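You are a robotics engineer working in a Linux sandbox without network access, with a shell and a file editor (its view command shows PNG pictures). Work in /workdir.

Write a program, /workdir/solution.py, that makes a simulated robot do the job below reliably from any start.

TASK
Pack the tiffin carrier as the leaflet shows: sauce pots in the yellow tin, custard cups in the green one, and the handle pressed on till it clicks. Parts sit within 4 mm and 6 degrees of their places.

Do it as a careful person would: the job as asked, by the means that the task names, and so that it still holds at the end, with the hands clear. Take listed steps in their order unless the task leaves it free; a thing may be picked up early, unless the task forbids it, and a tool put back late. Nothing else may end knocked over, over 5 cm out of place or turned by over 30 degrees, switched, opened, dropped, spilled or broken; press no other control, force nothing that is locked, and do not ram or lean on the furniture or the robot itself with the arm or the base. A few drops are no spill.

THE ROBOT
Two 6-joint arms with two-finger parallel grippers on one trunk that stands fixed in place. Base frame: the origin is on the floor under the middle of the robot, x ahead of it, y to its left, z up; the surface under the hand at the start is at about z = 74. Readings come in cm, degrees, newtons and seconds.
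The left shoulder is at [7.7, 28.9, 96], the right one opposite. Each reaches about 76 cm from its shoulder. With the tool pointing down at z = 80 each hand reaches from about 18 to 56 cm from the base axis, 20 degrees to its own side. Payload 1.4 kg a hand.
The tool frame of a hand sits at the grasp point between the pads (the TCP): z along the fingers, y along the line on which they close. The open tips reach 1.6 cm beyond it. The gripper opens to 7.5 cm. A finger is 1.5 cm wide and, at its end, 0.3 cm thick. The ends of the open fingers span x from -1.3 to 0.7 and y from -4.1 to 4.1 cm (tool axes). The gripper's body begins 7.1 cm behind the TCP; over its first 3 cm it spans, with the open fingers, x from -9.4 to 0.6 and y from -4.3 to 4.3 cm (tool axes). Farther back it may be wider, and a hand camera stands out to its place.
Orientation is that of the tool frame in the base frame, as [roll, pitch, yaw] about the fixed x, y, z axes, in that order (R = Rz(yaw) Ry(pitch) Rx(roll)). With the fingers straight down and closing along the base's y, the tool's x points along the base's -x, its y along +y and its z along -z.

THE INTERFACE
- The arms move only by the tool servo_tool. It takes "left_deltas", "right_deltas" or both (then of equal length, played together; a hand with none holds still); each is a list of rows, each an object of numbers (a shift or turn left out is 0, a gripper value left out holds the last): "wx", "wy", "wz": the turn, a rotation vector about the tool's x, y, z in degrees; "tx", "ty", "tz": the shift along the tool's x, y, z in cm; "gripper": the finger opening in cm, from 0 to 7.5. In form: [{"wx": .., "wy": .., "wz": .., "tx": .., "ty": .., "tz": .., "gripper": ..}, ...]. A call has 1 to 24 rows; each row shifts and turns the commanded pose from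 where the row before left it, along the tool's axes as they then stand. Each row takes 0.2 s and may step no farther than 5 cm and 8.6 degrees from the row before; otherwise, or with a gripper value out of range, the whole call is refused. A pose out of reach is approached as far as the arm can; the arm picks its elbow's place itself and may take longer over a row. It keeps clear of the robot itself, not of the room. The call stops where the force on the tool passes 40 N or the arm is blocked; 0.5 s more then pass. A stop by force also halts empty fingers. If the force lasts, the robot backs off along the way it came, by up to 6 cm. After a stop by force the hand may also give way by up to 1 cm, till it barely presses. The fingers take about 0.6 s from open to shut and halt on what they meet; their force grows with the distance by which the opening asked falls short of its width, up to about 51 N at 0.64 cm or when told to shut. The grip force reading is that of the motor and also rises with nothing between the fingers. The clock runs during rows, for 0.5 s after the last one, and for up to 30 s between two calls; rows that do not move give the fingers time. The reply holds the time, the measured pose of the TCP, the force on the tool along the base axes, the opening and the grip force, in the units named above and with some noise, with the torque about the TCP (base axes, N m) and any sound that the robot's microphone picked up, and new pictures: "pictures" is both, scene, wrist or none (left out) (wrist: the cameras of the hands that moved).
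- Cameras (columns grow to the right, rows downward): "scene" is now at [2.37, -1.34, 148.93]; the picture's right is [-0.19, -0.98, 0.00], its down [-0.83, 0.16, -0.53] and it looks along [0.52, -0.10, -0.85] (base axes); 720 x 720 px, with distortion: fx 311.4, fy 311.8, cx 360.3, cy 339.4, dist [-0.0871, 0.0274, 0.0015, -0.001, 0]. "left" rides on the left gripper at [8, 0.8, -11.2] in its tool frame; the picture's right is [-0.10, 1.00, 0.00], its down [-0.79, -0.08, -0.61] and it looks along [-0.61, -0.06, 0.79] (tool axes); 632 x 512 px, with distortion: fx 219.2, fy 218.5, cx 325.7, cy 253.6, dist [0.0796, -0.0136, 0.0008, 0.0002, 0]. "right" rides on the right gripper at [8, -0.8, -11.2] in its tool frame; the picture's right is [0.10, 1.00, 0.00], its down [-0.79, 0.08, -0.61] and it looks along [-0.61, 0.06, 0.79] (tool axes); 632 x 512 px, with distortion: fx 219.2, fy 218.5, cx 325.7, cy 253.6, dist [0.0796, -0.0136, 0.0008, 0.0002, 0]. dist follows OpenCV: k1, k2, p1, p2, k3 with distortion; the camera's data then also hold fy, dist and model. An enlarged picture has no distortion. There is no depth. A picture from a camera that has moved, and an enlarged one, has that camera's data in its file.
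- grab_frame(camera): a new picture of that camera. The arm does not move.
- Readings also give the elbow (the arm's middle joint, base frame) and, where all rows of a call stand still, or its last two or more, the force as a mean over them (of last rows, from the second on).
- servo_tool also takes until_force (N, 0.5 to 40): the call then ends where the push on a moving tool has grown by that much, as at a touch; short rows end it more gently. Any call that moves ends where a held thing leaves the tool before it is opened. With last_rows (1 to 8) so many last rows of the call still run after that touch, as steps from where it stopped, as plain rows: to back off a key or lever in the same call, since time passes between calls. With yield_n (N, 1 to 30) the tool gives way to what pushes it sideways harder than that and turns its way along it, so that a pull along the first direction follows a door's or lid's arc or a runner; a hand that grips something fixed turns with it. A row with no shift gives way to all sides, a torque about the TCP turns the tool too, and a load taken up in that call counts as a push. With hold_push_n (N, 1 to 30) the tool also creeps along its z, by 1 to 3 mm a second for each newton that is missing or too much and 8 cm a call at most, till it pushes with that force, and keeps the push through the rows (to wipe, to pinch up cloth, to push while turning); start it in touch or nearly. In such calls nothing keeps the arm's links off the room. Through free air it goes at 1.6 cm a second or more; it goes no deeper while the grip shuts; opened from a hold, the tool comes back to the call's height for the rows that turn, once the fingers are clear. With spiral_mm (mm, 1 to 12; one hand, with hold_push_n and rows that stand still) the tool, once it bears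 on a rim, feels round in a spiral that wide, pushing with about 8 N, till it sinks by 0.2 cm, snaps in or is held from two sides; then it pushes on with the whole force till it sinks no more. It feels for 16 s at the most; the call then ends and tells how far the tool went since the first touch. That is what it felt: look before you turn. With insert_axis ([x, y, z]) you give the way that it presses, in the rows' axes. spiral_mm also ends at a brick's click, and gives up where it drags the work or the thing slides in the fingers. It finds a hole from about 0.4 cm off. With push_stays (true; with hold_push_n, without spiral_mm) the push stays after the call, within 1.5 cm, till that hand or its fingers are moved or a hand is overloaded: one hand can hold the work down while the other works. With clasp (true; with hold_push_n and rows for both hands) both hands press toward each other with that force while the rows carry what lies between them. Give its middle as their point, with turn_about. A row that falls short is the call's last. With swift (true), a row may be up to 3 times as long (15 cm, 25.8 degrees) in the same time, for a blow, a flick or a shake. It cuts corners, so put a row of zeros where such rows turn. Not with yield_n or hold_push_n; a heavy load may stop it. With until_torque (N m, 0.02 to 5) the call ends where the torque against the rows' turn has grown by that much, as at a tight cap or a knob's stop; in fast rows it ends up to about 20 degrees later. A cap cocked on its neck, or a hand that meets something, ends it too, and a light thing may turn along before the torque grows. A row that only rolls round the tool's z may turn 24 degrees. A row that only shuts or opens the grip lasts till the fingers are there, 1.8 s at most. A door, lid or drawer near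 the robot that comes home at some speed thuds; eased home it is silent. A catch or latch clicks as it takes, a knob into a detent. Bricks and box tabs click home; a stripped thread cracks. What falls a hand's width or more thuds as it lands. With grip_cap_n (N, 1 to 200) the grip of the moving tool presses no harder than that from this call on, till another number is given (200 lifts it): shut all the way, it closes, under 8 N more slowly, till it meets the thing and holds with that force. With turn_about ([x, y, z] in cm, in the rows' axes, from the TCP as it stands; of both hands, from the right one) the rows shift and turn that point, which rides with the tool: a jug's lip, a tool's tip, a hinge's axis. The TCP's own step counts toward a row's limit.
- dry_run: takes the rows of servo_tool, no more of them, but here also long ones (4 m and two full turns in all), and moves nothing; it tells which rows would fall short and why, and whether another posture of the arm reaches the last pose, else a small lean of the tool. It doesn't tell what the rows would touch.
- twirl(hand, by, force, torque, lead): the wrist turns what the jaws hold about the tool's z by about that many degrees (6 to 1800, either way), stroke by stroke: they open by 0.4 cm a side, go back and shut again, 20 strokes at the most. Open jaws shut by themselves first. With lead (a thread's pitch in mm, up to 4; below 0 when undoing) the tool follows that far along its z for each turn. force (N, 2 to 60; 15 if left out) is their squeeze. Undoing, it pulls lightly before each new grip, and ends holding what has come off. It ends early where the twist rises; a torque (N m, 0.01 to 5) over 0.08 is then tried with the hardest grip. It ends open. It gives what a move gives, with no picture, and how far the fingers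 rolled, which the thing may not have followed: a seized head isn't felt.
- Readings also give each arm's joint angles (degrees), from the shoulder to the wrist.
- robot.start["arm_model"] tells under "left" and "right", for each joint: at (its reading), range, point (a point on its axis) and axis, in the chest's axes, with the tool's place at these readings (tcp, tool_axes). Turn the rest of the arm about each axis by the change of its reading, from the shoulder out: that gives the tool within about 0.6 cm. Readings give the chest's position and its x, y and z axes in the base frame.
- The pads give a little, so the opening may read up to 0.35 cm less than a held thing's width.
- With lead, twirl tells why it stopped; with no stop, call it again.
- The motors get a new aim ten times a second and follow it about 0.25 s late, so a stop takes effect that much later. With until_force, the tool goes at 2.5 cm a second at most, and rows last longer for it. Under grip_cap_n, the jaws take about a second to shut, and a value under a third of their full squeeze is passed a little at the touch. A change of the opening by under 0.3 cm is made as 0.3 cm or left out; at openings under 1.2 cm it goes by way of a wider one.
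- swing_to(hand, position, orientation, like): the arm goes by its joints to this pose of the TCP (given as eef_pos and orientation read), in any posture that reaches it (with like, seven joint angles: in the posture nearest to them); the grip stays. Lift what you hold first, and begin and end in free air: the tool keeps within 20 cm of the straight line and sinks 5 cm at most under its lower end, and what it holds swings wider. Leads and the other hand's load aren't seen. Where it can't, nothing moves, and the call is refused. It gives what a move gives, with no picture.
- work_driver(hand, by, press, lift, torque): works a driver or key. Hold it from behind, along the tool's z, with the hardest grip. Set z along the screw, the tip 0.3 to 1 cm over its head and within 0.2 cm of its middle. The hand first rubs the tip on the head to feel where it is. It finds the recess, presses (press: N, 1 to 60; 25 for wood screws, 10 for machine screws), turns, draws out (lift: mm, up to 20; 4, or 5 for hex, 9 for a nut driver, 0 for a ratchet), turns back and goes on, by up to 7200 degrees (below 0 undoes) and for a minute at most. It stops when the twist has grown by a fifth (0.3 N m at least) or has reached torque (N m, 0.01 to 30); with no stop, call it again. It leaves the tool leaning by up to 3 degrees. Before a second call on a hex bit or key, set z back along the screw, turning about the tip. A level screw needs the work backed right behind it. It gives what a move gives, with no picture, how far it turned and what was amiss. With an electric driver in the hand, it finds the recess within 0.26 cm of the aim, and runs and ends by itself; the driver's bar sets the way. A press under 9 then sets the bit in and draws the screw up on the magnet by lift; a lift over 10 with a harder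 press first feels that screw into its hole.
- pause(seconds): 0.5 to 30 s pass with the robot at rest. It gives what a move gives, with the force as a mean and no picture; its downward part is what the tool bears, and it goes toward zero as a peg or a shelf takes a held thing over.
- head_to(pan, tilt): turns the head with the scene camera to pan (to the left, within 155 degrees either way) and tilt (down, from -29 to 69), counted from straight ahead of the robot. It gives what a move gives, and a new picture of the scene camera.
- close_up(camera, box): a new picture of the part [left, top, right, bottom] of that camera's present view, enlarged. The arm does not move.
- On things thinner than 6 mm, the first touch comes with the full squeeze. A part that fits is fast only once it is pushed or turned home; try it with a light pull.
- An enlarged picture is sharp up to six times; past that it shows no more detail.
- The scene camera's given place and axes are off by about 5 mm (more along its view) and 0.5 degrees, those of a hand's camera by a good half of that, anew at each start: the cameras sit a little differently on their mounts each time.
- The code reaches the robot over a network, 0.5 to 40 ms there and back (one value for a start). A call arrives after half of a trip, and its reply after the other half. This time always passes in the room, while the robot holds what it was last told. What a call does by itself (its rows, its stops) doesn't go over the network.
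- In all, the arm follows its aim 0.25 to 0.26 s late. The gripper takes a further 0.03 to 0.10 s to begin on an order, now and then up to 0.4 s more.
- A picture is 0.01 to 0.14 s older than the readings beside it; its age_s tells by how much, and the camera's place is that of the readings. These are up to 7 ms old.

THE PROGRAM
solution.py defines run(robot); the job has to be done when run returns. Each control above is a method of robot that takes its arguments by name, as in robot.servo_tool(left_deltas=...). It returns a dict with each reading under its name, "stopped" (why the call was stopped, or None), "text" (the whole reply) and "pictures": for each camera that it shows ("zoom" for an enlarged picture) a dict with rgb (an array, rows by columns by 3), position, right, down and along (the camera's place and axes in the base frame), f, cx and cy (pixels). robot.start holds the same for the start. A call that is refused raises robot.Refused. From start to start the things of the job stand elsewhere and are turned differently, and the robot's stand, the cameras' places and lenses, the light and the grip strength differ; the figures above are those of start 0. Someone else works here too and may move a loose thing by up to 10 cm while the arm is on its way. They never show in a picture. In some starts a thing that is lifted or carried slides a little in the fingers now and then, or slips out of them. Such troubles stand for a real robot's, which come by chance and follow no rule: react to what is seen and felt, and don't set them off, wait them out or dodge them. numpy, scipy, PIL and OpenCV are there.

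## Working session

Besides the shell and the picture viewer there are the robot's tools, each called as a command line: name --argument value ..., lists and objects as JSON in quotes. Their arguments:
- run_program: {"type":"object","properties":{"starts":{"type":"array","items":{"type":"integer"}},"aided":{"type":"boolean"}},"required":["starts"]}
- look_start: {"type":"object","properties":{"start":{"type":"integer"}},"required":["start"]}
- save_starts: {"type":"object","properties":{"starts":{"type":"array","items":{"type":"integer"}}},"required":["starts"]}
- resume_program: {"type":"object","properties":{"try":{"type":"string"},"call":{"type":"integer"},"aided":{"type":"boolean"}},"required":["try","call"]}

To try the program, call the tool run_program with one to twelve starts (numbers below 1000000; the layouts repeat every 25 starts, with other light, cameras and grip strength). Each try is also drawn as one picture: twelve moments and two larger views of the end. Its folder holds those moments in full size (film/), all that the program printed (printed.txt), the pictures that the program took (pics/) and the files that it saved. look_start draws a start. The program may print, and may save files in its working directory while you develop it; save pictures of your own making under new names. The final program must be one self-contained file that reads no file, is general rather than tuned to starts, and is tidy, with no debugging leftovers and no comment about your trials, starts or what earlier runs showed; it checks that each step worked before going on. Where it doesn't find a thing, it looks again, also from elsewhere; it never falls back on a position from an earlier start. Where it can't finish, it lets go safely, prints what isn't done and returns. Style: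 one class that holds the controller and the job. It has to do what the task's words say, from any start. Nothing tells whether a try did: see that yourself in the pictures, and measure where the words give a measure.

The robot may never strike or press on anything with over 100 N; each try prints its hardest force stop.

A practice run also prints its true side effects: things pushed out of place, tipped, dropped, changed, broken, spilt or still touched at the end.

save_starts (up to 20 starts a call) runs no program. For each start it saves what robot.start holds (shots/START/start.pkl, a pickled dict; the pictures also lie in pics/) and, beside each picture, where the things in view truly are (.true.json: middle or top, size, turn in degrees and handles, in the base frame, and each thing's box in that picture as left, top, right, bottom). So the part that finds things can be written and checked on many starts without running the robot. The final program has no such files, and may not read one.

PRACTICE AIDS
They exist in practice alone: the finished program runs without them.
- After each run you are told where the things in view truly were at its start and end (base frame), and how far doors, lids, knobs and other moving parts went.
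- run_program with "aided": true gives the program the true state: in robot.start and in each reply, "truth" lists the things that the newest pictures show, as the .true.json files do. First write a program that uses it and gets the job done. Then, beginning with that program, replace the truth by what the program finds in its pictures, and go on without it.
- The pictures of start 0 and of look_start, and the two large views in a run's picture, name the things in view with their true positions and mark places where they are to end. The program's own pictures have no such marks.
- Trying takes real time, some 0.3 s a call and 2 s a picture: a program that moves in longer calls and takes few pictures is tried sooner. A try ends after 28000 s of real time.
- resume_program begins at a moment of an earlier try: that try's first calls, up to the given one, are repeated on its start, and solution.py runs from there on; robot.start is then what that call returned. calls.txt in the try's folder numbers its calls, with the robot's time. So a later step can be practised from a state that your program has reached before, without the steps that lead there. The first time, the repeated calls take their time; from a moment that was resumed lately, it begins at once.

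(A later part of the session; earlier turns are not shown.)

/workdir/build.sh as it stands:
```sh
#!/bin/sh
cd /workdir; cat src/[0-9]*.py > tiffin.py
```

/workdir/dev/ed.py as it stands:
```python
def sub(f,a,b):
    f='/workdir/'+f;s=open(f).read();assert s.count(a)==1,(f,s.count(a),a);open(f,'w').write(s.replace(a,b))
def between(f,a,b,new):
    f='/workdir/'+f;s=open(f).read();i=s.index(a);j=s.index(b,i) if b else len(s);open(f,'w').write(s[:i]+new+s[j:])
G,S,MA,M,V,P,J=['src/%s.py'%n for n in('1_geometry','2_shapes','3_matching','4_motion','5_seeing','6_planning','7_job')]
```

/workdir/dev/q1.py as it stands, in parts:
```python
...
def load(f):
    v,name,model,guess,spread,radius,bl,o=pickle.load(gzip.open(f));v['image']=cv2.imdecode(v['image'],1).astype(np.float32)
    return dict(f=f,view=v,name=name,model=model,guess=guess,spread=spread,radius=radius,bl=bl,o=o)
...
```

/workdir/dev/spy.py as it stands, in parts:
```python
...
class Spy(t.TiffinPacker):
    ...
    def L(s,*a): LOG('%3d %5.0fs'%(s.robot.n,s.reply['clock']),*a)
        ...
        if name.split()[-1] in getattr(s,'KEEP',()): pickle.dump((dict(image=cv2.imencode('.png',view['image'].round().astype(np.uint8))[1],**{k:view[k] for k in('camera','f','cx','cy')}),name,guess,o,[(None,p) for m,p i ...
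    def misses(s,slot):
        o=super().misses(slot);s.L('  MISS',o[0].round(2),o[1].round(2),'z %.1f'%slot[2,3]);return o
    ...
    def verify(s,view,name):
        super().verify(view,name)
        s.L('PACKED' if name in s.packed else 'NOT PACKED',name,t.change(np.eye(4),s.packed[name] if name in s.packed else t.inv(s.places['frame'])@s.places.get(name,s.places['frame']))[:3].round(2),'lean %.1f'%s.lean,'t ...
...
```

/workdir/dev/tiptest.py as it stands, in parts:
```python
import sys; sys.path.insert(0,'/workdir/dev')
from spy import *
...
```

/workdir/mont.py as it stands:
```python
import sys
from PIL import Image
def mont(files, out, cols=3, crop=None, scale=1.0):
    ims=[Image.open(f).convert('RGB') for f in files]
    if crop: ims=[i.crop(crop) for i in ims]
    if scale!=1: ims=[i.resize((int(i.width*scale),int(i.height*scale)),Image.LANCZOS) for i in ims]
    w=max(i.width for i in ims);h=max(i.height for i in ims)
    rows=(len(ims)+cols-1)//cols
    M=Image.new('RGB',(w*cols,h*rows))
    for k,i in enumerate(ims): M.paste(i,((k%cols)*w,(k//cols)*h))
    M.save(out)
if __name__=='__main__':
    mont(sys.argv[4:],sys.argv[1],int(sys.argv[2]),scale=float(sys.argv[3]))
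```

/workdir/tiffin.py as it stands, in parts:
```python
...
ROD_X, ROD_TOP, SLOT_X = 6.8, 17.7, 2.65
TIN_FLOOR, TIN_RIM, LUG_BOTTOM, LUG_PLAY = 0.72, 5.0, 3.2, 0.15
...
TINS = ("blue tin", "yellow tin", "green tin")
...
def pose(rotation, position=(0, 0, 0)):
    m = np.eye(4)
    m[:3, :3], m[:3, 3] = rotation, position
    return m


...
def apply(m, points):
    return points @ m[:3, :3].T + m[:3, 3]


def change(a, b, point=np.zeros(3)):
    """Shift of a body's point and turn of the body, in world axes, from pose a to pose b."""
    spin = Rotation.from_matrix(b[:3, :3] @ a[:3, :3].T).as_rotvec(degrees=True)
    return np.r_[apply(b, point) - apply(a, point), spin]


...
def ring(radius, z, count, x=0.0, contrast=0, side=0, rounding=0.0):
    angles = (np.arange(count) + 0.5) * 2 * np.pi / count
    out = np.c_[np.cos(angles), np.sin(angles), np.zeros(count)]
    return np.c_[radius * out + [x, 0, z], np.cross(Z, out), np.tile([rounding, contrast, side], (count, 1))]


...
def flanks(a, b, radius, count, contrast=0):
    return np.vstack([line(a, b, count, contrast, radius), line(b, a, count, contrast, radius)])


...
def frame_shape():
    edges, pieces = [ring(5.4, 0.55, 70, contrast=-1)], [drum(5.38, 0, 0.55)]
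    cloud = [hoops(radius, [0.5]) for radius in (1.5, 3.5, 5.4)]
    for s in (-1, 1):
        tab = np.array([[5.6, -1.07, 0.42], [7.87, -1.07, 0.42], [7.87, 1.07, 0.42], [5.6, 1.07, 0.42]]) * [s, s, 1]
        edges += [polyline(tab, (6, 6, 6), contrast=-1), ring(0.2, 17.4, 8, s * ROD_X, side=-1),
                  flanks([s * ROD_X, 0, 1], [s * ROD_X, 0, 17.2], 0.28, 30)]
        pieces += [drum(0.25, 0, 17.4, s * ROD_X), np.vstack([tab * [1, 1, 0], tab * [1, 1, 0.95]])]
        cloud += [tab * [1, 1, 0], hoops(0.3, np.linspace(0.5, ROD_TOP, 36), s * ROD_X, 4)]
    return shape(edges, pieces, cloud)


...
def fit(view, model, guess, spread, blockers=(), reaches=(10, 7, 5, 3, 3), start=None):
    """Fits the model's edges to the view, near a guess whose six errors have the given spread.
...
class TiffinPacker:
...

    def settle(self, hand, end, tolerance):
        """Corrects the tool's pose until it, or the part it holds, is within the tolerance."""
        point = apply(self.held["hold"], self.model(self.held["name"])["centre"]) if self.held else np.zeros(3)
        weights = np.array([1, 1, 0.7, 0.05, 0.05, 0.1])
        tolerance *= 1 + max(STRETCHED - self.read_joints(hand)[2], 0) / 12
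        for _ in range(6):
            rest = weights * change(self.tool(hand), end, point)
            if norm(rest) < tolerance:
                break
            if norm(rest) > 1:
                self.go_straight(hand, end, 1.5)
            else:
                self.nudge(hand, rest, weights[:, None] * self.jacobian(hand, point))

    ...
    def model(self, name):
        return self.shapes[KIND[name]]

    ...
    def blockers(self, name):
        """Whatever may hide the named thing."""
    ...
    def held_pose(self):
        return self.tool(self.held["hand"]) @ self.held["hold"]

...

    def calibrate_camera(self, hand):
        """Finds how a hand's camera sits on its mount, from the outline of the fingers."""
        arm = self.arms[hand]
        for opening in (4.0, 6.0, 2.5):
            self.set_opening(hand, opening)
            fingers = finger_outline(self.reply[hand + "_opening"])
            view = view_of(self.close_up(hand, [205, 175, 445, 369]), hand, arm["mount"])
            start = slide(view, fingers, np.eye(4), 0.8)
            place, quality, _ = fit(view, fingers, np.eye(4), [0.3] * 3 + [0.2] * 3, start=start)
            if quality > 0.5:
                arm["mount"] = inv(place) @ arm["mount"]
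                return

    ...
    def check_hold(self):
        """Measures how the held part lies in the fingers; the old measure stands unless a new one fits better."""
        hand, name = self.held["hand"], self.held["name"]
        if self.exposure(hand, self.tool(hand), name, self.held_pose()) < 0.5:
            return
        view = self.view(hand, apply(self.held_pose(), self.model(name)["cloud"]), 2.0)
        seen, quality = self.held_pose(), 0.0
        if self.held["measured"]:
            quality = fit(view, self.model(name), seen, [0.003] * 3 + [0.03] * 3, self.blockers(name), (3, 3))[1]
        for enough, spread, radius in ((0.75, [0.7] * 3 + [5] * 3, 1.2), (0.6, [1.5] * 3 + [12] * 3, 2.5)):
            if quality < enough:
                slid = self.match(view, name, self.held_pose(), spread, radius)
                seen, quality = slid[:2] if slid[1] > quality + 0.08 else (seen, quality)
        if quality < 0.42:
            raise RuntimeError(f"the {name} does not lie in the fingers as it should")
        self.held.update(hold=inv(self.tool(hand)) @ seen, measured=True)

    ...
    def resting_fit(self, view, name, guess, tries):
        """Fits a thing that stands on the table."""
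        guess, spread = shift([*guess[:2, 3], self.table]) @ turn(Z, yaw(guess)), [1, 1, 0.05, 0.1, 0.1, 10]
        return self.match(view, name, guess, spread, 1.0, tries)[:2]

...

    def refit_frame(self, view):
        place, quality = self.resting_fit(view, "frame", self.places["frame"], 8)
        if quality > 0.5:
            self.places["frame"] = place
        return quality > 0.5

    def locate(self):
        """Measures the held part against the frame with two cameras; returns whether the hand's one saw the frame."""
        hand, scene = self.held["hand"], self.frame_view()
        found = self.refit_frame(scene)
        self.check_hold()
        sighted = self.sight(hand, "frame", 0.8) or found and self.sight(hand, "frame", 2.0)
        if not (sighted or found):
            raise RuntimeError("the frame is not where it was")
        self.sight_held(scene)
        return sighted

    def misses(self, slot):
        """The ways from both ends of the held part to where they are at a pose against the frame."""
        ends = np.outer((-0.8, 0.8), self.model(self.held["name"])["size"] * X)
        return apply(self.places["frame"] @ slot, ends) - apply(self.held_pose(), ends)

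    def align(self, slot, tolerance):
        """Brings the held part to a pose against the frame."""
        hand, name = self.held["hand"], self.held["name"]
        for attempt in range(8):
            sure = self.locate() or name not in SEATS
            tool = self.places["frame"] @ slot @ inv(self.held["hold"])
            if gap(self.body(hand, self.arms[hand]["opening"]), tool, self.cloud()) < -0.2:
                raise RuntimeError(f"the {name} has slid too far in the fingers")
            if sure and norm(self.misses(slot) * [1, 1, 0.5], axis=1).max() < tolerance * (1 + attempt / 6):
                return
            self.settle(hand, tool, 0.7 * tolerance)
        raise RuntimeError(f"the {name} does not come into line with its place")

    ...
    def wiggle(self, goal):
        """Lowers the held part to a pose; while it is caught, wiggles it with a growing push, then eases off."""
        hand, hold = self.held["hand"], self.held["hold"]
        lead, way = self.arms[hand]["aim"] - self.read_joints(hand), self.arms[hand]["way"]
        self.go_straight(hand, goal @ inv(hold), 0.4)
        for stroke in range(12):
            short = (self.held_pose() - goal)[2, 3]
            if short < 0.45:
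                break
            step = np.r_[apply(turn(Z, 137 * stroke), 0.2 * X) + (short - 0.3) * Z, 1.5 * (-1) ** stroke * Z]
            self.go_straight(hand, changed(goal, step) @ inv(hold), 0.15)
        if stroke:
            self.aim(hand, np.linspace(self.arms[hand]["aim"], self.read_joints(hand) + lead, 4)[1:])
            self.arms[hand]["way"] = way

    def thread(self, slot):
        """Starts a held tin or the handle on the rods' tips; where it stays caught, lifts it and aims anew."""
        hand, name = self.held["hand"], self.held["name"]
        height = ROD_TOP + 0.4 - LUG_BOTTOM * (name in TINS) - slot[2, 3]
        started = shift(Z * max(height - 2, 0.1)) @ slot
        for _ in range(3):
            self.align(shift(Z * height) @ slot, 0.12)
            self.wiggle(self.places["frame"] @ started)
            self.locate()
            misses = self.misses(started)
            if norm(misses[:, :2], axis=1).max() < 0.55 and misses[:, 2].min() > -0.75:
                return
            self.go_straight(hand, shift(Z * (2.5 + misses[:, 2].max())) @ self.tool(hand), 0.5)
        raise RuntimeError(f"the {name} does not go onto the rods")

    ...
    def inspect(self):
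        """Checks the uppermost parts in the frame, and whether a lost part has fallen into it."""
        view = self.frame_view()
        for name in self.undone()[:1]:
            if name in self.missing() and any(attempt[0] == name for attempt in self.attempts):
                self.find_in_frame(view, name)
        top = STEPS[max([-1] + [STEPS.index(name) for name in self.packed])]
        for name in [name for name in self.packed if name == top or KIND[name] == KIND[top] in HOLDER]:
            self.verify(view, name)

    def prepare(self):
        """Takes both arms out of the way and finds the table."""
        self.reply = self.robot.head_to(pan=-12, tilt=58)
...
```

resume_program --try "029_start29" --call 522 --aided true

```text
start 29: the program ran to its end; ended at 894 s after 329 calls; force stops 0; side effects: pinto handle is still touched; picture: runs/033_start29/film.png
truly, at the start (base frame, cm): carrier frame middle [46.9, -10.3, 82.8], turned -89.0 degrees; blue tin middle [37.0, 9.6, 76.5], turned 168.0 degrees; yellow tin middle [31.2, -10.1, 76.5], turned 78.0 degrees; green tin middle [39.0, -29.0, 76.5], turned -90.0 degrees; sauce pot middle [54.9, 8.6, 75.4], turned -6.0 degrees; sauce pot middle [51.4, 20.6, 75.4], turned -91.0 degrees; custard cup middle [33.6, -42.6, 75.3], turned 132.0 degrees; custard cup middle [35.3, -50.8, 75.3], turned -77.0 degrees; cream lid middle [62.8, -10.5, 75.6], turned -23.0 degrees; carrier handle middle [61.2, -37.5, 75.7], turned -45.0 degrees
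truly, at the end (base frame, cm): carrier frame middle [46.4, -10.8, 82.8], turned -73.0 degrees; blue tin middle [46.5, -10.9, 77.3], turned 107.0 degrees; yellow tin middle [46.5, -10.9, 81.8], turned 107.0 degrees; green tin middle [46.4, -10.8, 86.3], turned -73.0 degrees; cream lid middle [46.4, -10.8, 89.7], turned -36.0 degrees; carrier handle middle [46.4, -10.9, 95.0], turned 108.0 degrees; leaflet middle [81.9, -11.5, 87.3], turned -89.0 degrees; peg board middle [60.8, -43.3, 75.1], turned -114.0 degrees
e 25, in thread
    super().thread(slot)
    ~~~~~~~~~~~~~~^^^^^^
  File "/workdir/tiffin.py", line 1540, in thread
    self.align(shift(Z * height) @ slot, 0.12)
    ~~~~~~~~~~^^^^^^^^^^^^^^^^^^^^^^^^^^^^^^^^
  File "/workdir/tiffin.py", line 1509, in align
    raise RuntimeError(f"the {name} does not come into line with its place")
RuntimeError: the handle does not come into line with its place
```

```bash
cd /workdir; grep "PLAN\|TRY\|RUB [RZYL]\|RESULT\|TROUBLE\|heard\|PACKED\|Error" runs/033_start29/log.txt | cut -c1-200
```

```text
525   600s PACKED lid [-0.09 -0.08 14.12] lean 0.1 true [([0.0, 0.0, 15.7], 0)]
525   600s PLAN handle right grasp [-0.2  1.   4.9] lean 8 direct [ 45.7 -11.   91. ] yaw -64 cost 1.3 0.4s
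598   666s TRY 0 0 0
604   679s RUB R 0.46 0.30 -0.07 -0.18 -0.09 -0.09
604   679s RUB Z 1.25 1.21 1.00 0.53 -0.07 0.00
604   679s RUB Y -0.44 1.50 -1.52 1.11 0.11 0.01
604   679s RUB L -1.59 0.93 1.30 -0.88 -1.48 -2.41
607   679s RESULT [[0.22, 0.06, 0.01], [0.11, 0.01, 0.05]] [([46.4, -11.0, 82.8], 0, -64.0), ([46.4, -11.0, 93.3], 0, 116.0)]
674   728s TRY 0 0.25 0
686   751s RUB R 0.34 0.33 0.13 -0.19 0.15 0.05 0.41 0.06 0.13 0.04 -0.08 -0.03
686   751s RUB Z 1.22 1.28 1.28 1.17 1.13 1.14 1.16 1.08 1.12 0.75 0.22 0.30
686   751s RUB Y -0.08 1.34 -0.66 1.46 -1.15 1.06 -0.97 0.96 -0.68 0.95 -1.46 -1.56
686   751s RUB L -1.25 1.21 1.15 0.05 1.55 0.64 1.77 1.29 3.21 3.67 1.91 -0.94
689   751s RESULT [[-0.68, -0.42, -0.2], [0.24, -0.01, -0.38]] [([46.4, -11.2, 82.9], 0, -69.0), ([46.8, -11.0, 93.7], 1, 116.0)]
702   761s TRY 0 -0.25 0
703   763s RUB R 0.06
703   763s RUB Z 0.41
703   763s RUB Y 0.20
703   763s RUB L -2.80
706   763s RESULT [[0.17, 0.02, -0.4], [0.21, 0.04, -0.43]] [([46.4, -11.2, 82.8], 0, -69.0), ([46.3, -11.3, 93.8], 2, 111.0)]
723   776s TRY 0.2 0 0
731   792s RUB R 0.16 0.33 0.11 -0.10 0.52 -0.02 -0.04 -0.00
731   792s RUB Z 1.00 1.12 1.01 0.83 0.85 0.74 -0.17 -0.03
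731   792s RUB Y 0.04 1.35 -0.65 1.47 -1.05 1.77 0.38 0.58
731   792s RUB L -0.47 1.57 1.12 -0.07 2.15 2.22 1.72 -0.80
734   792s RESULT [[0.28, 0.05, 0.03], [0.12, -0.01, 0.03]] [([46.4, -11.1, 82.8], 0, -70.0), ([46.4, -11.1, 93.3], 0, 110.0)]
747   802s TRY 0 0 -1
753   814s RUB R -0.01 0.23 0.15 -0.11 0.05 0.08
753   814s RUB Z 0.81 0.94 0.83 0.64 -0.14 0.04
753   814s RUB Y 0.26 1.27 -1.11 1.53 -0.58 -0.39
753   814s RUB L -1.06 1.20 1.22 -0.24 0.81 -0.96
756   814s RESULT [[0.36, 0.06, -0.03], [0.06, -0.05, -0.09]] [([46.4, -11.0, 82.9], 0, -71.0), ([46.5, -11.0, 93.4], 1, 109.0)]
769   825s TRY 0 0 -2
775   837s RUB R 0.01 0.22 0.16 0.04 0.04 0.05
775   837s RUB Z 0.92 1.09 1.06 0.87 -0.01 0.05
775   837s RUB Y -0.03 0.48 -0.79 1.33 -0.07 -0.07
775   837s RUB L -1.41 1.71 1.67 -0.24 -0.03 -0.59
778   837s RESULT [[0.19, -0.04, 0.02], [0.1, -0.07, -0.0]] [([46.4, -10.8, 82.8], 0, -73.0), ([46.4, -10.8, 93.4], 1, 106.0)]
    raise RuntimeError(f"the {name} does not come into line with its place")
RuntimeError: the handle does not come into line with its place
```

```bash
cd /workdir; ./ctx 033_start29 536 598 | grep -v "scene frame" | cut -c1-125; ./ctx 033_start29 778 860 | grep "MISS\|settle" | cut -c1-125
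```

```text
538 626s travel right [44.9 -11.5 98.4] rest [-0.1 -0.1 0.2 1. -1. 0.3] q [33. 5. 150. -55. 95. -89.]
540 626s fit#8 hand handle q0.73 d [-0.03 -0. 0.04 -0.12 0.5 0.12] 
541 626s fit#9 hand frame q0.76 d [-0. -0.18 -0.2 0.05 0.46 -1.11] 
541 626s fit#10 scene handle q0.76 d [-0.24 -0.12 -0.02 0.36 0.57 0.53] [-0.9 0.1 0.4] 0
541 626s MISS [0.12 -0.14 -0.06] [0.25 -0.08 0.09] z 18.9
543 626s fit#12 hand handle q0.73 d [-0.03 -0. 0.04 -0.15 0.47 0.1 ] 
544 626s fit#13 hand frame q0.76 d [-0.05 -0.04 0. 0.24 -0.39 -0.1 ] 
544 626s fit#14 scene handle q0.78 d [-0.09 0.01 0.25 0.59 0.46 0.4 ] [-0.9 0.1 0.7] 0
544 626s MISS [0.1 -0.13 -0.89] [0.22 -0.07 -0.74] z 18.1
550 634s settle 6 from [0.13 -0.17 -0.83 0.87 -0.31 -0.57] to [-0.03 0.04 0.04 0.35 -1.47 -0.18]
552 634s fit#16 hand handle q0.75 d [-0.04 -0.01 0.05 -0.18 0.5 0.03] 
553 634s fit#17 hand frame q0.75 d [0.19 -0.2 0.27 0.46 -0.64 -0.57] 
553 634s fit#18 scene handle q0.74 d [-0.07 0.05 0.07 0.26 0.47 0.24] [-0.8 0. 0.6] 0
553 634s MISS [0.23 -0.14 0.31] [0.32 -0.09 0.24] z 18.1
559 640s settle 6 from [0.11 -0.16 0.24 0.56 -1.84 -0.45] to [-0.03 0.04 -0.19 0.54 -0.96 -0.44]
561 640s fit#20 hand handle q0.71 d [-0.03 -0.01 0.04 -0.22 0.59 0.09] 
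562 640s fit#21 hand frame q0.75 d [-0.03 0.04 0.04 0.35 -0.19 0.13] 
562 640s fit#22 scene handle q0.79 d [-0.12 -0.01 0.17 0.37 0.19 0.18] [-0.8 0.1 0.6] -0
562 640s MISS [-0.04 0.1 -0.18] [0.07 0.15 -0.16] z 18.1
568 647s settle 6 from [-0.08 0.08 -0.19 0.62 -1. -0.5 ] to [-0.02 0.06 -0.07 -0.45 -1.54 -0.49]
570 647s fit#24 hand handle q0.70 d [-0.03 -0.01 0.04 -0.2 0.58 0.11] 
571 647s fit#25 hand frame q0.75 d [-0.02 -0.03 0.03 0.19 -0.22 0.06] 
571 647s fit#26 scene handle q0.76 d [-0.05 -0.03 0.08 0.32 0.18 -0. ] [-0.8 0.1 0.5] 1
571 647s MISS [0.1 0.03 0.06] [0.16 0.06 -0.19] z 18.1
577 654s settle 6 from [-0.01 0.09 -0.08 -0.45 -1.58 -0.3 ] to [0.05 -0. -0.1 0.04 -1.45 -0.61]
579 654s fit#28 hand handle q0.74 d [-0.04 -0.02 0.05 -0.23 0.55 -0.03] 
580 654s fit#29 hand frame q0.76 d [-0.05 -0.05 0.05 0.1 -0.14 -0.12] 
580 654s fit#30 scene handle q0.78 d [-0.09 -0.02 0.11 0.49 0.2 0.25] [-0.8 0.1 0.6] 0
580 654s MISS [0.1 -0.03 -0.03] [0.23 0.04 -0.17] z 18.1
586 660s settle 6 from [0.03 0.01 -0.12 0.02 -1.44 -0.64] to [0.02 0.09 -0.09 -0.34 -1.63 -0.54]
588 660s fit#32 hand handle q0.73 d [-0.03 -0.01 0.04 -0.31 0.65 0.07] 
589 660s fit#33 hand frame q0.76 d [-0.01 -0.09 0.06 0.13 -0.14 -0.09] 
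589 660s fit#34 scene handle q0.79 d [-0.08 0.01 0.08 0.75 -0.42 0.1 ] [-0.8 0. 0.6] 0
589 660s MISS [0.17 -0.01 0.02] [0.31 0.06 -0.23] z 18.1
595 666s settle 6 from [0.04 0.04 -0.13 -0.05 -2.29 -0.7 ] to [-0.04 -0. -0.11 0.74 -1.66 -1. ]
597 666s fit#36 hand handle q0.75 d [0.01 0. -0. 0.03 0.05 0.05] 
598 666s fit#37 hand frame q0.76 d [-0.03 -0.01 0.01 0.23 -0.04 0.04] 
598 666s fit#38 scene handle q0.77 d [-0.12 -0. 0.14 0.72 -0.42 0.15] [-0.9 0. 0.6] 0
598 666s MISS [-0. 0. -0.09] [0.2 0.11 -0.1 ] z 18.1
598 666s TRY 0 0 0
778 837s MISS [0.19 -0.04 0.02] [0.1 -0.07 -0. ] z 16.5
782 841s MISS [0.25 0. -1.06] [0.14 -0.03 -1.09] z 18.1
788 848s settle 6 from [0.08 -0.04 -1.09 0.25 -1.34 0.51] to [-0.17 -0.01 0. 0.24 -3.04 0.07]
791 848s MISS [0.14 -0.16 0.05] [0.16 -0.16 -0.11] z 18.1
797 854s settle 6 from [-0.1 -0.17 -0.07 0.16 -2.94 -0.13] to [-0.17 -0.06 -0.08 0.35 -2.86 0.37]
800 854s MISS [0.42 0.1 -0.04] [0.03 -0.03 -0.15] z 18.1
806 860s settle 6 from [0.02 -0.02 -0.13 0.36 -2.67 1.79] to [-0.19 -0.04 -0.03 1. -2.65 0.79]
809 860s MISS [-0.2 -0.09 0.06] [0. -0.03 0.09] z 18.1
815 868s settle 6 from [-0.35 -0.13 0.03 1. -2.79 -0.95] to [-0.06 -0.07 -0.05 2. -2.3 0.96]
818 868s MISS [0.21 0.35 -0.16] [-0.08 0.27 0.13] z 18.1
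824 874s settle 6 from [-0.13 0.12 -0.06 2.02 -2.32 1.38] to [-0.12 -0.14 -0.06 1.55 -2.48 0.87]
827 874s MISS [0.53 0.24 -0.18] [-0.05 0.05 0. ] z 18.1
833 881s settle 6 from [0.07 -0.02 -0.13 1.56 -2.22 2.73] to [-0.12 -0. -0.08 0.72 -2.79 -0.68]
836 881s MISS [-0.29 -0.36 0.14] [0.34 -0.14 0.06] z 18.1
842 888s settle 6 from [-0.26 -0.27 0.06 0.65 -3.09 -2.98] to [-0.03 0.04 -0.03 0.75 -2.81 -0.87]
845 888s MISS [0.07 0.31 -0.05] [0.15 0.33 -0.08] z 18.1
851 894s settle 6 from [-0.13 0.27 -0.11 0.71 -2.77 -0.38] to [-0.06 0.14 -0.1 -0.69 -3.29 -0.69]
```

```bash
cd /workdir; python3 - <<'E'
import pickle,numpy as np
np.set_printoptions(precision=2,suppress=True,linewidth=220,floatmode='fixed',sign=' ')
K=pickle.load(open('runs/033_start29/moves.pkl','rb'))
for n,hand,name,k,b,path,a in K:
    if 783<=n<=842:
        want=path[-1]-b[2];got=a[2]-b[2];da=a[0]-b[0]
        print(n,' | '.join('%5.2f %5.2f %5.2f%s'%(want[j],da[j],got[j],'r' if a[1][j]!=b[1][j] else ' ') if abs(want[j])>1e-3 or abs(got[j])>.04 else ' '*18 for j in range(6)),(a[0]-a[2])[1:4])
E
grep "settle" runs/033_start29/log.txt | tail -5 | sed 's/.*fr //'
```

```text
783 -0.49 -0.98 -0.31r |  1.41  3.24  1.27r |  0.00  0.00 -0.07  |  0.00  0.00  0.45  | -0.98 -1.89 -0.69r |  0.31  1.81  0.81r [ 1.14 -0.96 -0.92]
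784                    |  0.00  0.00  0.21  |                    |  0.00  0.00 -0.21  |  0.00  0.00 -0.18  | -0.94 -2.14 -0.94r [ 0.94 -0.96 -0.71]
785 -0.09 -0.09  0.01  |                    |  0.00  0.00 -0.04  |                    |  0.00  0.00 -0.07  | -0.15 -0.15 -0.11  [ 0.91 -0.92 -0.72]
786 -0.14 -0.14 -0.36  |  0.00  0.00  0.07  |                    |  0.00  0.00  0.05  |  0.00  0.00 -0.25  |  0.00  0.00 -0.11  [ 0.84 -0.90 -0.77]
787                    | -0.25 -2.17 -0.48r |  0.00  0.00 -0.05  |  0.00  0.00  0.10  | -0.13 -0.13 -0.07  |  1.10  2.30  1.08r [-0.85 -0.85 -0.87]
788                    |  0.20  1.98  0.27r |                    |  0.00  0.00  0.05  |                    |  0.26  0.26  0.19  [ 0.86 -0.84 -0.92]
792                    |  0.00  0.00  0.09  |                    |  0.00  0.00 -0.15  |  0.48  1.56  0.60r | -0.16 -1.37 -0.03r [ 0.77 -0.82 -0.77]
793                    |  0.00  0.00  0.05  |                    |                    |  0.00  0.00  0.12  |  0.14  1.44  0.02r [ 0.72 -0.79 -0.76]
794                    |                    |  0.00  0.00 -0.06  |  0.00  0.00  0.16  | -0.16 -1.17 -0.12r |  0.00  0.00  0.21  [ 0.72 -0.72 -0.92]
795                    |                    |                    |                    |  0.00  0.00 -0.12  | -0.42 -1.78 -0.73r [ 0.70 -0.71 -0.91]
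796                    |                    |                    |  0.00  0.00  0.06  |                    |  0.24  1.42  0.51r [ 0.73 -0.68 -0.97]
797                    |                    |                    |                    |                    | -0.16 -1.17 -0.10r [ 0.71 -0.68 -0.95]
801 -0.47 -0.47 -0.19  |  0.16  0.16  0.05  |                    |  0.00  0.00 -0.12  | -1.28 -1.28 -0.82  | -1.06 -1.06 -0.54  [ 0.81 -0.71 -0.83]
802 -0.30 -0.30 -0.38  |  0.15  0.15  0.09  |  0.00  0.00 -0.07  |  0.00  0.00  0.16  | -0.52 -0.52 -0.68  | -0.53 -0.53 -0.77  [ 0.87 -0.64 -0.99]
803                    |                    |                    |                    |  0.00  0.00 -0.10  |  0.45  1.50 -0.02r [ 0.86 -0.63 -0.99]
804                    |                    |                    |                    |  0.00  0.00 -0.11  |  0.34  0.34  0.49  [ 0.88 -0.63 -1.00]
805  0.00  0.00 -0.05  |  0.00  0.00  0.10  |                    |  0.00  0.00 -0.12  |  0.16  1.20  0.15r |                    [ 0.79 -0.66 -0.88]
806                    |                    |                    |                    |                    |  0.02  0.02 -0.00  [ 0.78 -0.65 -0.88]
810  0.96  1.56  0.62r |                    |  0.00  0.00 -0.07  |                    |  2.42  2.42  1.85  |                    [ 0.75 -0.58 -0.91]
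811  0.40  0.40  0.66  |  0.00  0.00 -0.13  |                    |  0.00  0.00  0.22  |  0.76  0.76  1.34  |  0.10  0.10  0.23  [ 0.88 -0.56 -1.13]
812                    |                    |                    |  0.00  0.00  0.05  |                    | -0.16 -1.49 -0.20r [ 0.92 -0.56 -1.18]
813  0.00  0.00  0.12  |  0.00  0.00  0.30  |                    |  0.00  0.00 -0.32  |  0.00  0.00  0.22  |  0.23  1.53  0.04r [ 0.62 -0.58 -0.86]
814                    |                    |                    |                    |                    | -0.56 -1.98 -0.61r [ 0.63 -0.58 -0.88]
815  0.00  0.00 -0.04  |                    |                    |                    |                    |  0.09  1.47 -0.01r [ 0.61 -0.56 -0.88]
819  0.00  0.00  0.09  |  0.00  0.00  0.07  |  0.00  0.00 -0.06  |  0.00  0.00 -0.05  | -0.72 -1.77 -0.78r |  0.21  0.21  0.37  [ 0.54 -0.50 -0.83]
820                    |                    |  0.00  0.00 -0.04  |  0.00  0.00  0.06  |  0.30  1.32  0.22r |                    [ 0.54 -0.45 -0.88]
821                    |                    |                    |                    |  0.16  0.16  0.00  |                    [ 0.57 -0.45 -0.91]
822                    |                    |                    |                    |  0.16  0.16 -0.01  |                    [ 0.56 -0.43 -0.92]
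823                    |  0.00  0.00 -0.08  |  0.00  0.00  0.05  |  0.00  0.00  0.06  |  0.16  0.16  0.41  |                    [ 0.64 -0.48 -0.97]
824                    |  0.00  0.00  0.05  |  0.00  0.00 -0.09  |                    | -0.30 -1.37 -0.28r |  0.00  0.00  0.05  [ 0.59 -0.39 -1.00]
828 -0.77 -1.57 -0.94r |  0.00  0.00  0.05  |                    |                    | -2.10 -2.10 -1.72  | -0.12 -1.56 -0.27r [ 0.54 -0.37 -0.99]
829  0.00  0.00 -0.04  |                    |  0.00  0.00 -0.04  |                    | -0.73 -0.73 -1.08  |  0.19  1.54  0.12r [ 0.56 -0.33 -1.00]
830                    |                    |  0.25  2.12  0.80r |  0.00  0.00 -0.05  |  0.00  0.00 -0.19  | -0.98 -2.37 -0.95r [ 0.59  0.99 -0.94]
831 -0.73 -0.73 -0.42  | -0.75 -2.49 -0.82r |                    |                    | -1.69 -1.69 -1.01  |  1.28  2.69  1.15r [-1.08  0.96 -0.96]
832 -0.42 -0.42 -0.55  |                    |  0.00  0.00  0.05  |  0.00  0.00  0.04  | -0.92 -0.92 -1.14  |  0.32  0.32  0.44  [-1.04  0.92 -1.00]
833  0.00  0.00 -0.14  |  0.00  0.00 -0.06  |                    |                    | -0.12 -0.12 -0.49  | -0.22 -1.71 -0.39r [-0.98  0.90 -1.03]
837  0.96  1.66  0.78r | -0.13 -0.13 -0.37  |                    |                    |  3.19  4.27  2.73r |  0.65  2.04  0.73r [-0.73  0.90 -1.00]
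838  0.00  0.00  0.10  |  0.23  1.92  0.05r |  0.00  0.00  0.08  |  0.00  0.00  0.10  |  0.11  0.11  0.46  |  0.27  0.27  0.24  [ 1.13  0.83 -1.10]
839                    |  0.00  0.00  0.11  |  0.00  0.00  0.08  |  0.00  0.00 -0.20  | -0.20 -1.56 -0.24r |  0.00  0.00  0.16  [ 1.03  0.74 -0.90]
840                    |                    |                    |  0.00  0.00  0.11  |  0.00  0.00  0.07  | -0.38 -1.72 -0.26r [ 1.02  0.75 -1.01]
841                    |                    |                    |  0.00  0.00 -0.05  |                    | -0.38 -0.38 -0.51  [ 0.98  0.73 -0.96]
842                    |  0.00  0.00  0.05  |                    |  0.00  0.00 -0.05  |                    | -0.03 -0.03 -0.10  [ 0.94  0.72 -0.90]
[1.3 1.  1.  1.  0.9 1.4]
[1.3 1.  1.  1.  0.9 1.4]
[1.1 1.  0.9 1.  0.9 1.4]
[1.3 1.  0.9 1.  1.1 1.4]
[1.3 1.  0.9 1.  1.1 1.6]
```

```bash
cd /workdir; cat > dev/n1.py <<'E'
import pickle,glob,numpy as np
np.set_printoptions(precision=2,suppress=True,linewidth=200)
rows=[[] for _ in range(6)]
for f in glob.glob('/workdir/runs/02[679]_start*/moves.pkl')+glob.glob('/workdir/runs/03*_start*/moves.pkl'):
    K=pickle.load(open(f,'rb'))
    for p,c in zip(K,K[1:]):
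        if c[3]!=1 or p[1]!=c[1] or c[0]-p[0]>6: continue
        n,hand,name,k,b,path,a=c
        if abs(p[6][0]-b[0]).max()>1e-6: continue
        for j in range(6):
            want=(path[-1]-b[2])[j];got=(a[2]-b[2])[j];da=(a[0]-b[0])[j];w=b[1][j]
            sp=(p[5][-1]-p[6][2])[j]*w;pw=(p[5][-1]-p[4][2])[j]*w
            rows[j].append((want*w,got*w,da*w,a[1][j]!=b[1][j],sp,pw,p[3],p[6][1][j]!=p[4][1][j]))
for j in range(6):
    R=np.array(rows[j],float);print('J%d'%(j+1))
    for tag,m in (('same dir, prev nudge not rev',(R[:,0]>.05)&(R[:,6]==1)&(R[:,7]==0)&(R[:,5]>.05)),('same dir, prev nudge rev',(R[:,0]>.05)&(R[:,6]==1)&(R[:,7]==1)),('same dir, prev path',(R[:,0]>.05)&(R[:,6]>1)),('idle',(abs(R[:,0])<1e-6)),('rev',R[:,3]==1)):
        r=R[m&(abs(R[:,4])<1.2)&(abs(R[:,1]-R[:,0])<1.5)]
        if len(r)<15: continue
        A=np.c_[r[:,0],r[:,4],np.ones(len(r))];c=np.linalg.lstsq(A,r[:,1],rcond=None)[0]
        print('  %-30s n%4d'%(tag,len(r)),'coef want,prevshort,1',c,'rms want %.2f err %.2f -> %.2f'%(np.sqrt(np.mean(r[:,0]**2)),np.sqrt(np.mean((r[:,1]-r[:,0])**2)),np.std(r[:,1]-A@c)))
E
python3 dev/n1.py
```

```text
J1
  same dir, prev nudge not rev   n 129 coef want,prevshort,1 [ 0.74 -0.24  0.04] rms want 0.22 err 0.14 -> 0.12
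  same dir, prev path            n 159 coef want,prevshort,1 [ 0.93  0.02 -0.01] rms want 0.42 err 0.14 -> 0.14
  idle                           n1669 coef want,prevshort,1 [0.   0.14 0.02] rms want 0.00 err 0.05 -> 0.05
  rev                            n  36 coef want,prevshort,1 [ 0.67  0.18 -0.17] rms want 0.47 err 0.17 -> 0.13
J2
  same dir, prev nudge not rev   n 160 coef want,prevshort,1 [ 0.54 -0.26  0.12] rms want 0.38 err 0.27 -> 0.22
  same dir, prev nudge rev       n  83 coef want,prevshort,1 [ 1.02  0.36 -0.12] rms want 0.32 err 0.22 -> 0.21
  same dir, prev path            n 422 coef want,prevshort,1 [ 0.99  0.02 -0.06] rms want 0.77 err 0.24 -> 0.23
  idle                           n1059 coef want,prevshort,1 [0.   0.16 0.04] rms want 0.00 err 0.11 -> 0.10
  rev                            n 316 coef want,prevshort,1 [ 0.82  0.04 -0.01] rms want 0.52 err 0.27 -> 0.26
J3
  same dir, prev nudge not rev   n  86 coef want,prevshort,1 [0.87 0.17 0.02] rms want 0.39 err 0.28 -> 0.28
  same dir, prev nudge rev       n  65 coef want,prevshort,1 [ 1.61  0.13 -0.13] rms want 0.44 err 0.42 -> 0.36
  same dir, prev path            n 166 coef want,prevshort,1 [ 1.01  0.16 -0.06] rms want 0.68 err 0.34 -> 0.33
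  idle                           n1456 coef want,prevshort,1 [-0.    0.23  0.07] rms want 0.00 err 0.17 -> 0.15
  rev                            n 245 coef want,prevshort,1 [0.9  0.26 0.01] rms want 0.88 err 0.49 -> 0.47
J4
  same dir, prev path            n 120 coef want,prevshort,1 [ 0.97 -0.02  0.05] rms want 0.94 err 0.35 -> 0.35
  idle                           n1920 coef want,prevshort,1 [0.   0.19 0.1 ] rms want 0.00 err 0.23 -> 0.20
J5
  same dir, prev nudge not rev   n 171 coef want,prevshort,1 [0.78 0.31 0.01] rms want 0.39 err 0.23 -> 0.22
  same dir, prev nudge rev       n  57 coef want,prevshort,1 [ 0.69 -0.03  0.12] rms want 0.42 err 0.23 -> 0.21
  same dir, prev path            n 219 coef want,prevshort,1 [0.78 0.13 0.03] rms want 0.76 err 0.24 -> 0.19
  idle                           n1222 coef want,prevshort,1 [-0.    0.11  0.06] rms want 0.00 err 0.13 -> 0.12
  rev                            n 309 coef want,prevshort,1 [ 0.82  0.2  -0.03] rms want 0.46 err 0.20 -> 0.19
J6
  same dir, prev nudge not rev   n 115 coef want,prevshort,1 [0.92 0.55 0.  ] rms want 0.32 err 0.21 -> 0.19
  same dir, prev nudge rev       n 191 coef want,prevshort,1 [0.86 0.29 0.06] rms want 0.44 err 0.20 -> 0.18
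  same dir, prev path            n 187 coef want,prevshort,1 [0.9  0.3  0.02] rms want 0.59 err 0.19 -> 0.18
  idle                           n 731 coef want,prevshort,1 [-0.    0.08  0.08] rms want 0.00 err 0.14 -> 0.11
  rev                            n 731 coef want,prevshort,1 [ 0.88  0.16 -0.01] rms want 0.51 err 0.21 -> 0.20
```

```bash
cd /workdir; cat > /tmp/e.py <<'E'
import sys; sys.path.insert(0,'/workdir/dev')
from ed import *
sub(S,'''ring(0.2, 17.4, 8, s * ROD_X, side=-1),
                  flanks([s * ROD_X, 0, 1], [s * ROD_X, 0, 17.2], 0.28, 30)]''','''ring(0.2, 17.4, 8, s * ROD_X, side=-1),
                  flanks([s * ROD_X, 0, 1], [s * ROD_X, 0, 14], 0.27, 24),
                  flanks([s * ROD_X, 0, 14], [s * ROD_X, 0, 17.2], 0.27, 12)]''')
sub(M,'''        point = apply(self.held["hold"], self.model(self.held["name"])["centre"]) if self.held else np.zeros(3)
''','''        point = apply(self.held["hold"], Z * self.mouth()) if self.held else np.zeros(3)
''')
sub(M,'''    def settle(self, hand''','''    def mouth(self):
        """The height, on the held part, at which it first meets its place."""
        return LUG_BOTTOM if self.held["name"] in TINS else 0.0

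    def settle(self, hand''')
sub(J,'''        ends = np.outer((-0.8, 0.8), self.model(self.held["name"])["size"] * X)
''','''        ends = np.outer((-0.8, 0.8), self.model(self.held["name"])["size"] * X) + Z * self.mouth()
''')
sub(J,'''ROD_TOP + 0.4 - LUG_BOTTOM * (name in TINS) - slot''','''ROD_TOP + 0.4 - self.mouth() - slot''')
between(J,'    def refit_frame','    def locate','''    def refit_frame(self, view):
        """Measures the frame anew; while a hand hides part of it, the old measure stands unless it fits worse."""
        old = self.quality(view, "frame", self.places["frame"]) if self.held else 0.0
        place, quality = self.resting_fit(view, "frame", self.places["frame"], 8)
        if quality > max(0.5, old + 0.08):
            self.places["frame"] = place
        return max(quality, old) > 0.5

''')
sub(V,'''    def calibrate_camera''','''    def quality(self, view, name, place):
        """How well a thing fits the view at just this pose."""
        return fit(view, self.model(name), place, [0.003] * 3 + [0.03] * 3, self.blockers(name), (3, 3))[1]

    def calibrate_camera''')
sub(V,'''        seen, quality = self.held_pose(), 0.0
        if self.held["measured"]:
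            quality = fit(view, self.model(name), seen, [0.003] * 3 + [0.03] * 3, self.blockers(name), (3, 3))[1]
''','''        seen = self.held_pose()
        quality = self.quality(view, name, seen) if self.held["measured"] else 0.0
''')
sub(J,'''            self.verify(view, name)

''','''            self.verify(view, name)
        self.refit_frame(view)

''')
sub(J,'''        for attempt in range(8):
            sure''','''        for attempt in range(9):
            sure''')
sub(J,'''tolerance * (1 + attempt / 6):''','''tolerance * (1 + attempt / 5):''')
sub(J,'0.2 * X) + (short - 0.3)','0.15 * X) + (short - 0.3)')
E
python3 /tmp/e.py; ./build.sh; python3 - <<'E'
import sys; sys.path.insert(0,'/workdir/dev')
from ed import *
sub('dev/spy.py','''    def misses(s''','''    def refit_frame(s,view):
        b=s.places['frame'];o=super().refit_frame(view)
        if s.held and s.places['frame'] is not b: s.L('  FRAME MOVED',t.change(b,s.places['frame']).round(2))
        return o
    def wiggle(s,goal):
        n=s.robot.n;super().wiggle(goal);s.L('WIGGLE',s.held['name'],s.robot.n-n-1)
    def misses(s''')
E
```

```text
(no output)
```

resume_program --try "029_start29" --call 522 --aided true

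```text
start 29: the program ran to its end; ended at 878 s after 269 calls; force stops 0; side effects: none; picture: runs/034_start29/film.png
truly, at the start (base frame, cm): carrier frame middle [46.9, -10.3, 82.8], turned -89.0 degrees; blue tin middle [37.0, 9.6, 76.5], turned 168.0 degrees; yellow tin middle [31.2, -10.1, 76.5], turned 78.0 degrees; green tin middle [39.0, -29.0, 76.5], turned -90.0 degrees; sauce pot middle [54.9, 8.6, 75.4], turned -6.0 degrees; sauce pot middle [51.4, 20.6, 75.4], turned -91.0 degrees; custard cup middle [33.6, -42.6, 75.3], turned 132.0 degrees; custard cup middle [35.3, -50.8, 75.3], turned -77.0 degrees; cream lid middle [62.8, -10.5, 75.6], turned -23.0 degrees; carrier handle middle [61.2, -37.5, 75.7], turned -45.0 degrees
truly, at the end (base frame, cm): carrier frame middle [46.8, -10.5, 82.8], turned -69.0 degrees; blue tin middle [46.9, -10.6, 77.3], turned 111.0 degrees; yellow tin middle [47.0, -10.5, 81.8], turned 111.0 degrees; green tin middle [46.9, -10.5, 86.3], turned -69.0 degrees; cream lid middle [46.8, -10.5, 89.7], turned -32.0 degrees; carrier handle middle [46.8, -10.5, 93.2], turned 112.0 degrees; leaflet middle [81.9, -11.5, 87.3], turned -89.0 degrees; peg board middle [60.8, -43.3, 75.1], turned -114.0 degrees
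```

```bash
cd /workdir; grep "PLAN\|TRY\|RUB [Z]\|RESULT\|TROUBLE\|heard\|PACKED\|Error\|MOVED" runs/034_start29/log.txt | cut -c1-170
```

```text
525   600s PACKED lid [-0.09 -0.08 14.12] lean 0.1 true [([0.0, 0.0, 15.7], 0)]
525   600s PLAN handle right grasp [-0.2  1.   4.9] lean 7 direct [ 45.7 -11.   91. ] yaw -64 cost 1.1 0.4s
562   641s TRY 0 0 0
570   656s RUB Z 0.87 0.99 0.93 0.85 0.82 0.72 -0.07 0.05
571   656s   FRAME MOVED [ 0.06  0.12 -0.    0.    0.12 -0.75]
573   656s RESULT [[0.29, 0.09, -0.02], [0.11, 0.01, -0.04]] [([46.4, -10.9, 82.8], 0, -65.0), ([46.5, -10.9, 93.4], 1, 114.0)]
604   680s TRY 0 0.25 0
615   701s RUB Z 1.14 1.24 1.17 1.04 1.14 1.03 1.01 0.99 0.80 -0.01 0.07
616   701s   FRAME MOVED [ 0.18  0.01  0.   -0.05  0.06  0.34]
618   701s RESULT [[0.19, 0.01, -0.03], [0.12, -0.02, -0.11]] [([46.6, -10.9, 82.9], 0, -65.0), ([46.7, -10.8, 93.5], 2, 115.0)]
620   704s   FRAME MOVED [-0.06 -0.01 -0.    0.04 -0.06 -0.04]
631   710s TRY 0 -0.25 0
632   713s RUB Z 0.10
635   713s RESULT [[0.21, 0.03, -0.08], [0.22, 0.03, -0.1]] [([46.6, -10.9, 82.8], 0, -65.0), ([46.5, -10.9, 93.5], 2, 115.0)]
657   730s TRY 0.2 0 0
667   748s RUB Z 0.79 0.95 0.92 0.87 0.83 0.80 0.71 0.72 -0.17 -0.01
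668   748s   FRAME MOVED [ 0.14 -0.03  0.    0.01 -0.02  0.71]
670   748s RESULT [[0.19, 0.05, 0.03], [0.09, -0.0, 0.01]] [([46.7, -10.9, 82.8], 0, -64.0), ([46.7, -10.9, 93.4], 0, 116.0)]
683   757s TRY 0 0 -1
689   769s RUB Z 0.84 1.06 0.92 0.80 -0.03 0.02
690   769s   FRAME MOVED [ 0.03  0.08 -0.    0.    0.03 -0.87]
692   769s RESULT [[0.17, 0.04, 0.03], [0.03, -0.03, -0.01]] [([46.7, -10.8, 82.9], 0, -65.0), ([46.8, -10.9, 93.4], 1, 115.0)]
732   798s TRY 0 0 -2
738   810s RUB Z 1.05 0.99 0.85 0.87 0.02 0.09
739   810s   FRAME MOVED [ 0.01  0.23  0.   -0.02  0.04 -2.67]
741   810s RESULT [[0.14, -0.03, 0.05], [0.22, 0.01, -0.15]] [([46.8, -10.6, 82.9], 0, -68.0), ([46.9, -10.6, 93.4], 1, 112.0)]
763   836s RUB Z 0.74 0.84 0.89 0.74 0.75 0.62 0.57 -0.19 -0.04
764   836s   FRAME MOVED [ 0.08  0.15 -0.    0.02 -0.03 -0.94]
773   851s PACKED handle [-0.   -0.05 16.4 ] lean 0.9 true [([0.0, 0.0, 19.3], 0)]
   TEXT heard: snap
```

```bash
cd /workdir/runs/029_start56; python3 ../../mont.py /tmp/m.png 2 0.8 f246.jpg f249.jpg; ls *.pkz | tail -5; ls pics | tail -8
```

```text
s522_handle.pkz
s522_trouble.pkz
s525_handle.pkz
s571_trouble.pkz
s574_search.pkz
618_zoom.json
618_zoom.png
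619_zoom.json
619_zoom.png
620_zoom.json
620_zoom.png
623_zoom.json
623_zoom.png
```

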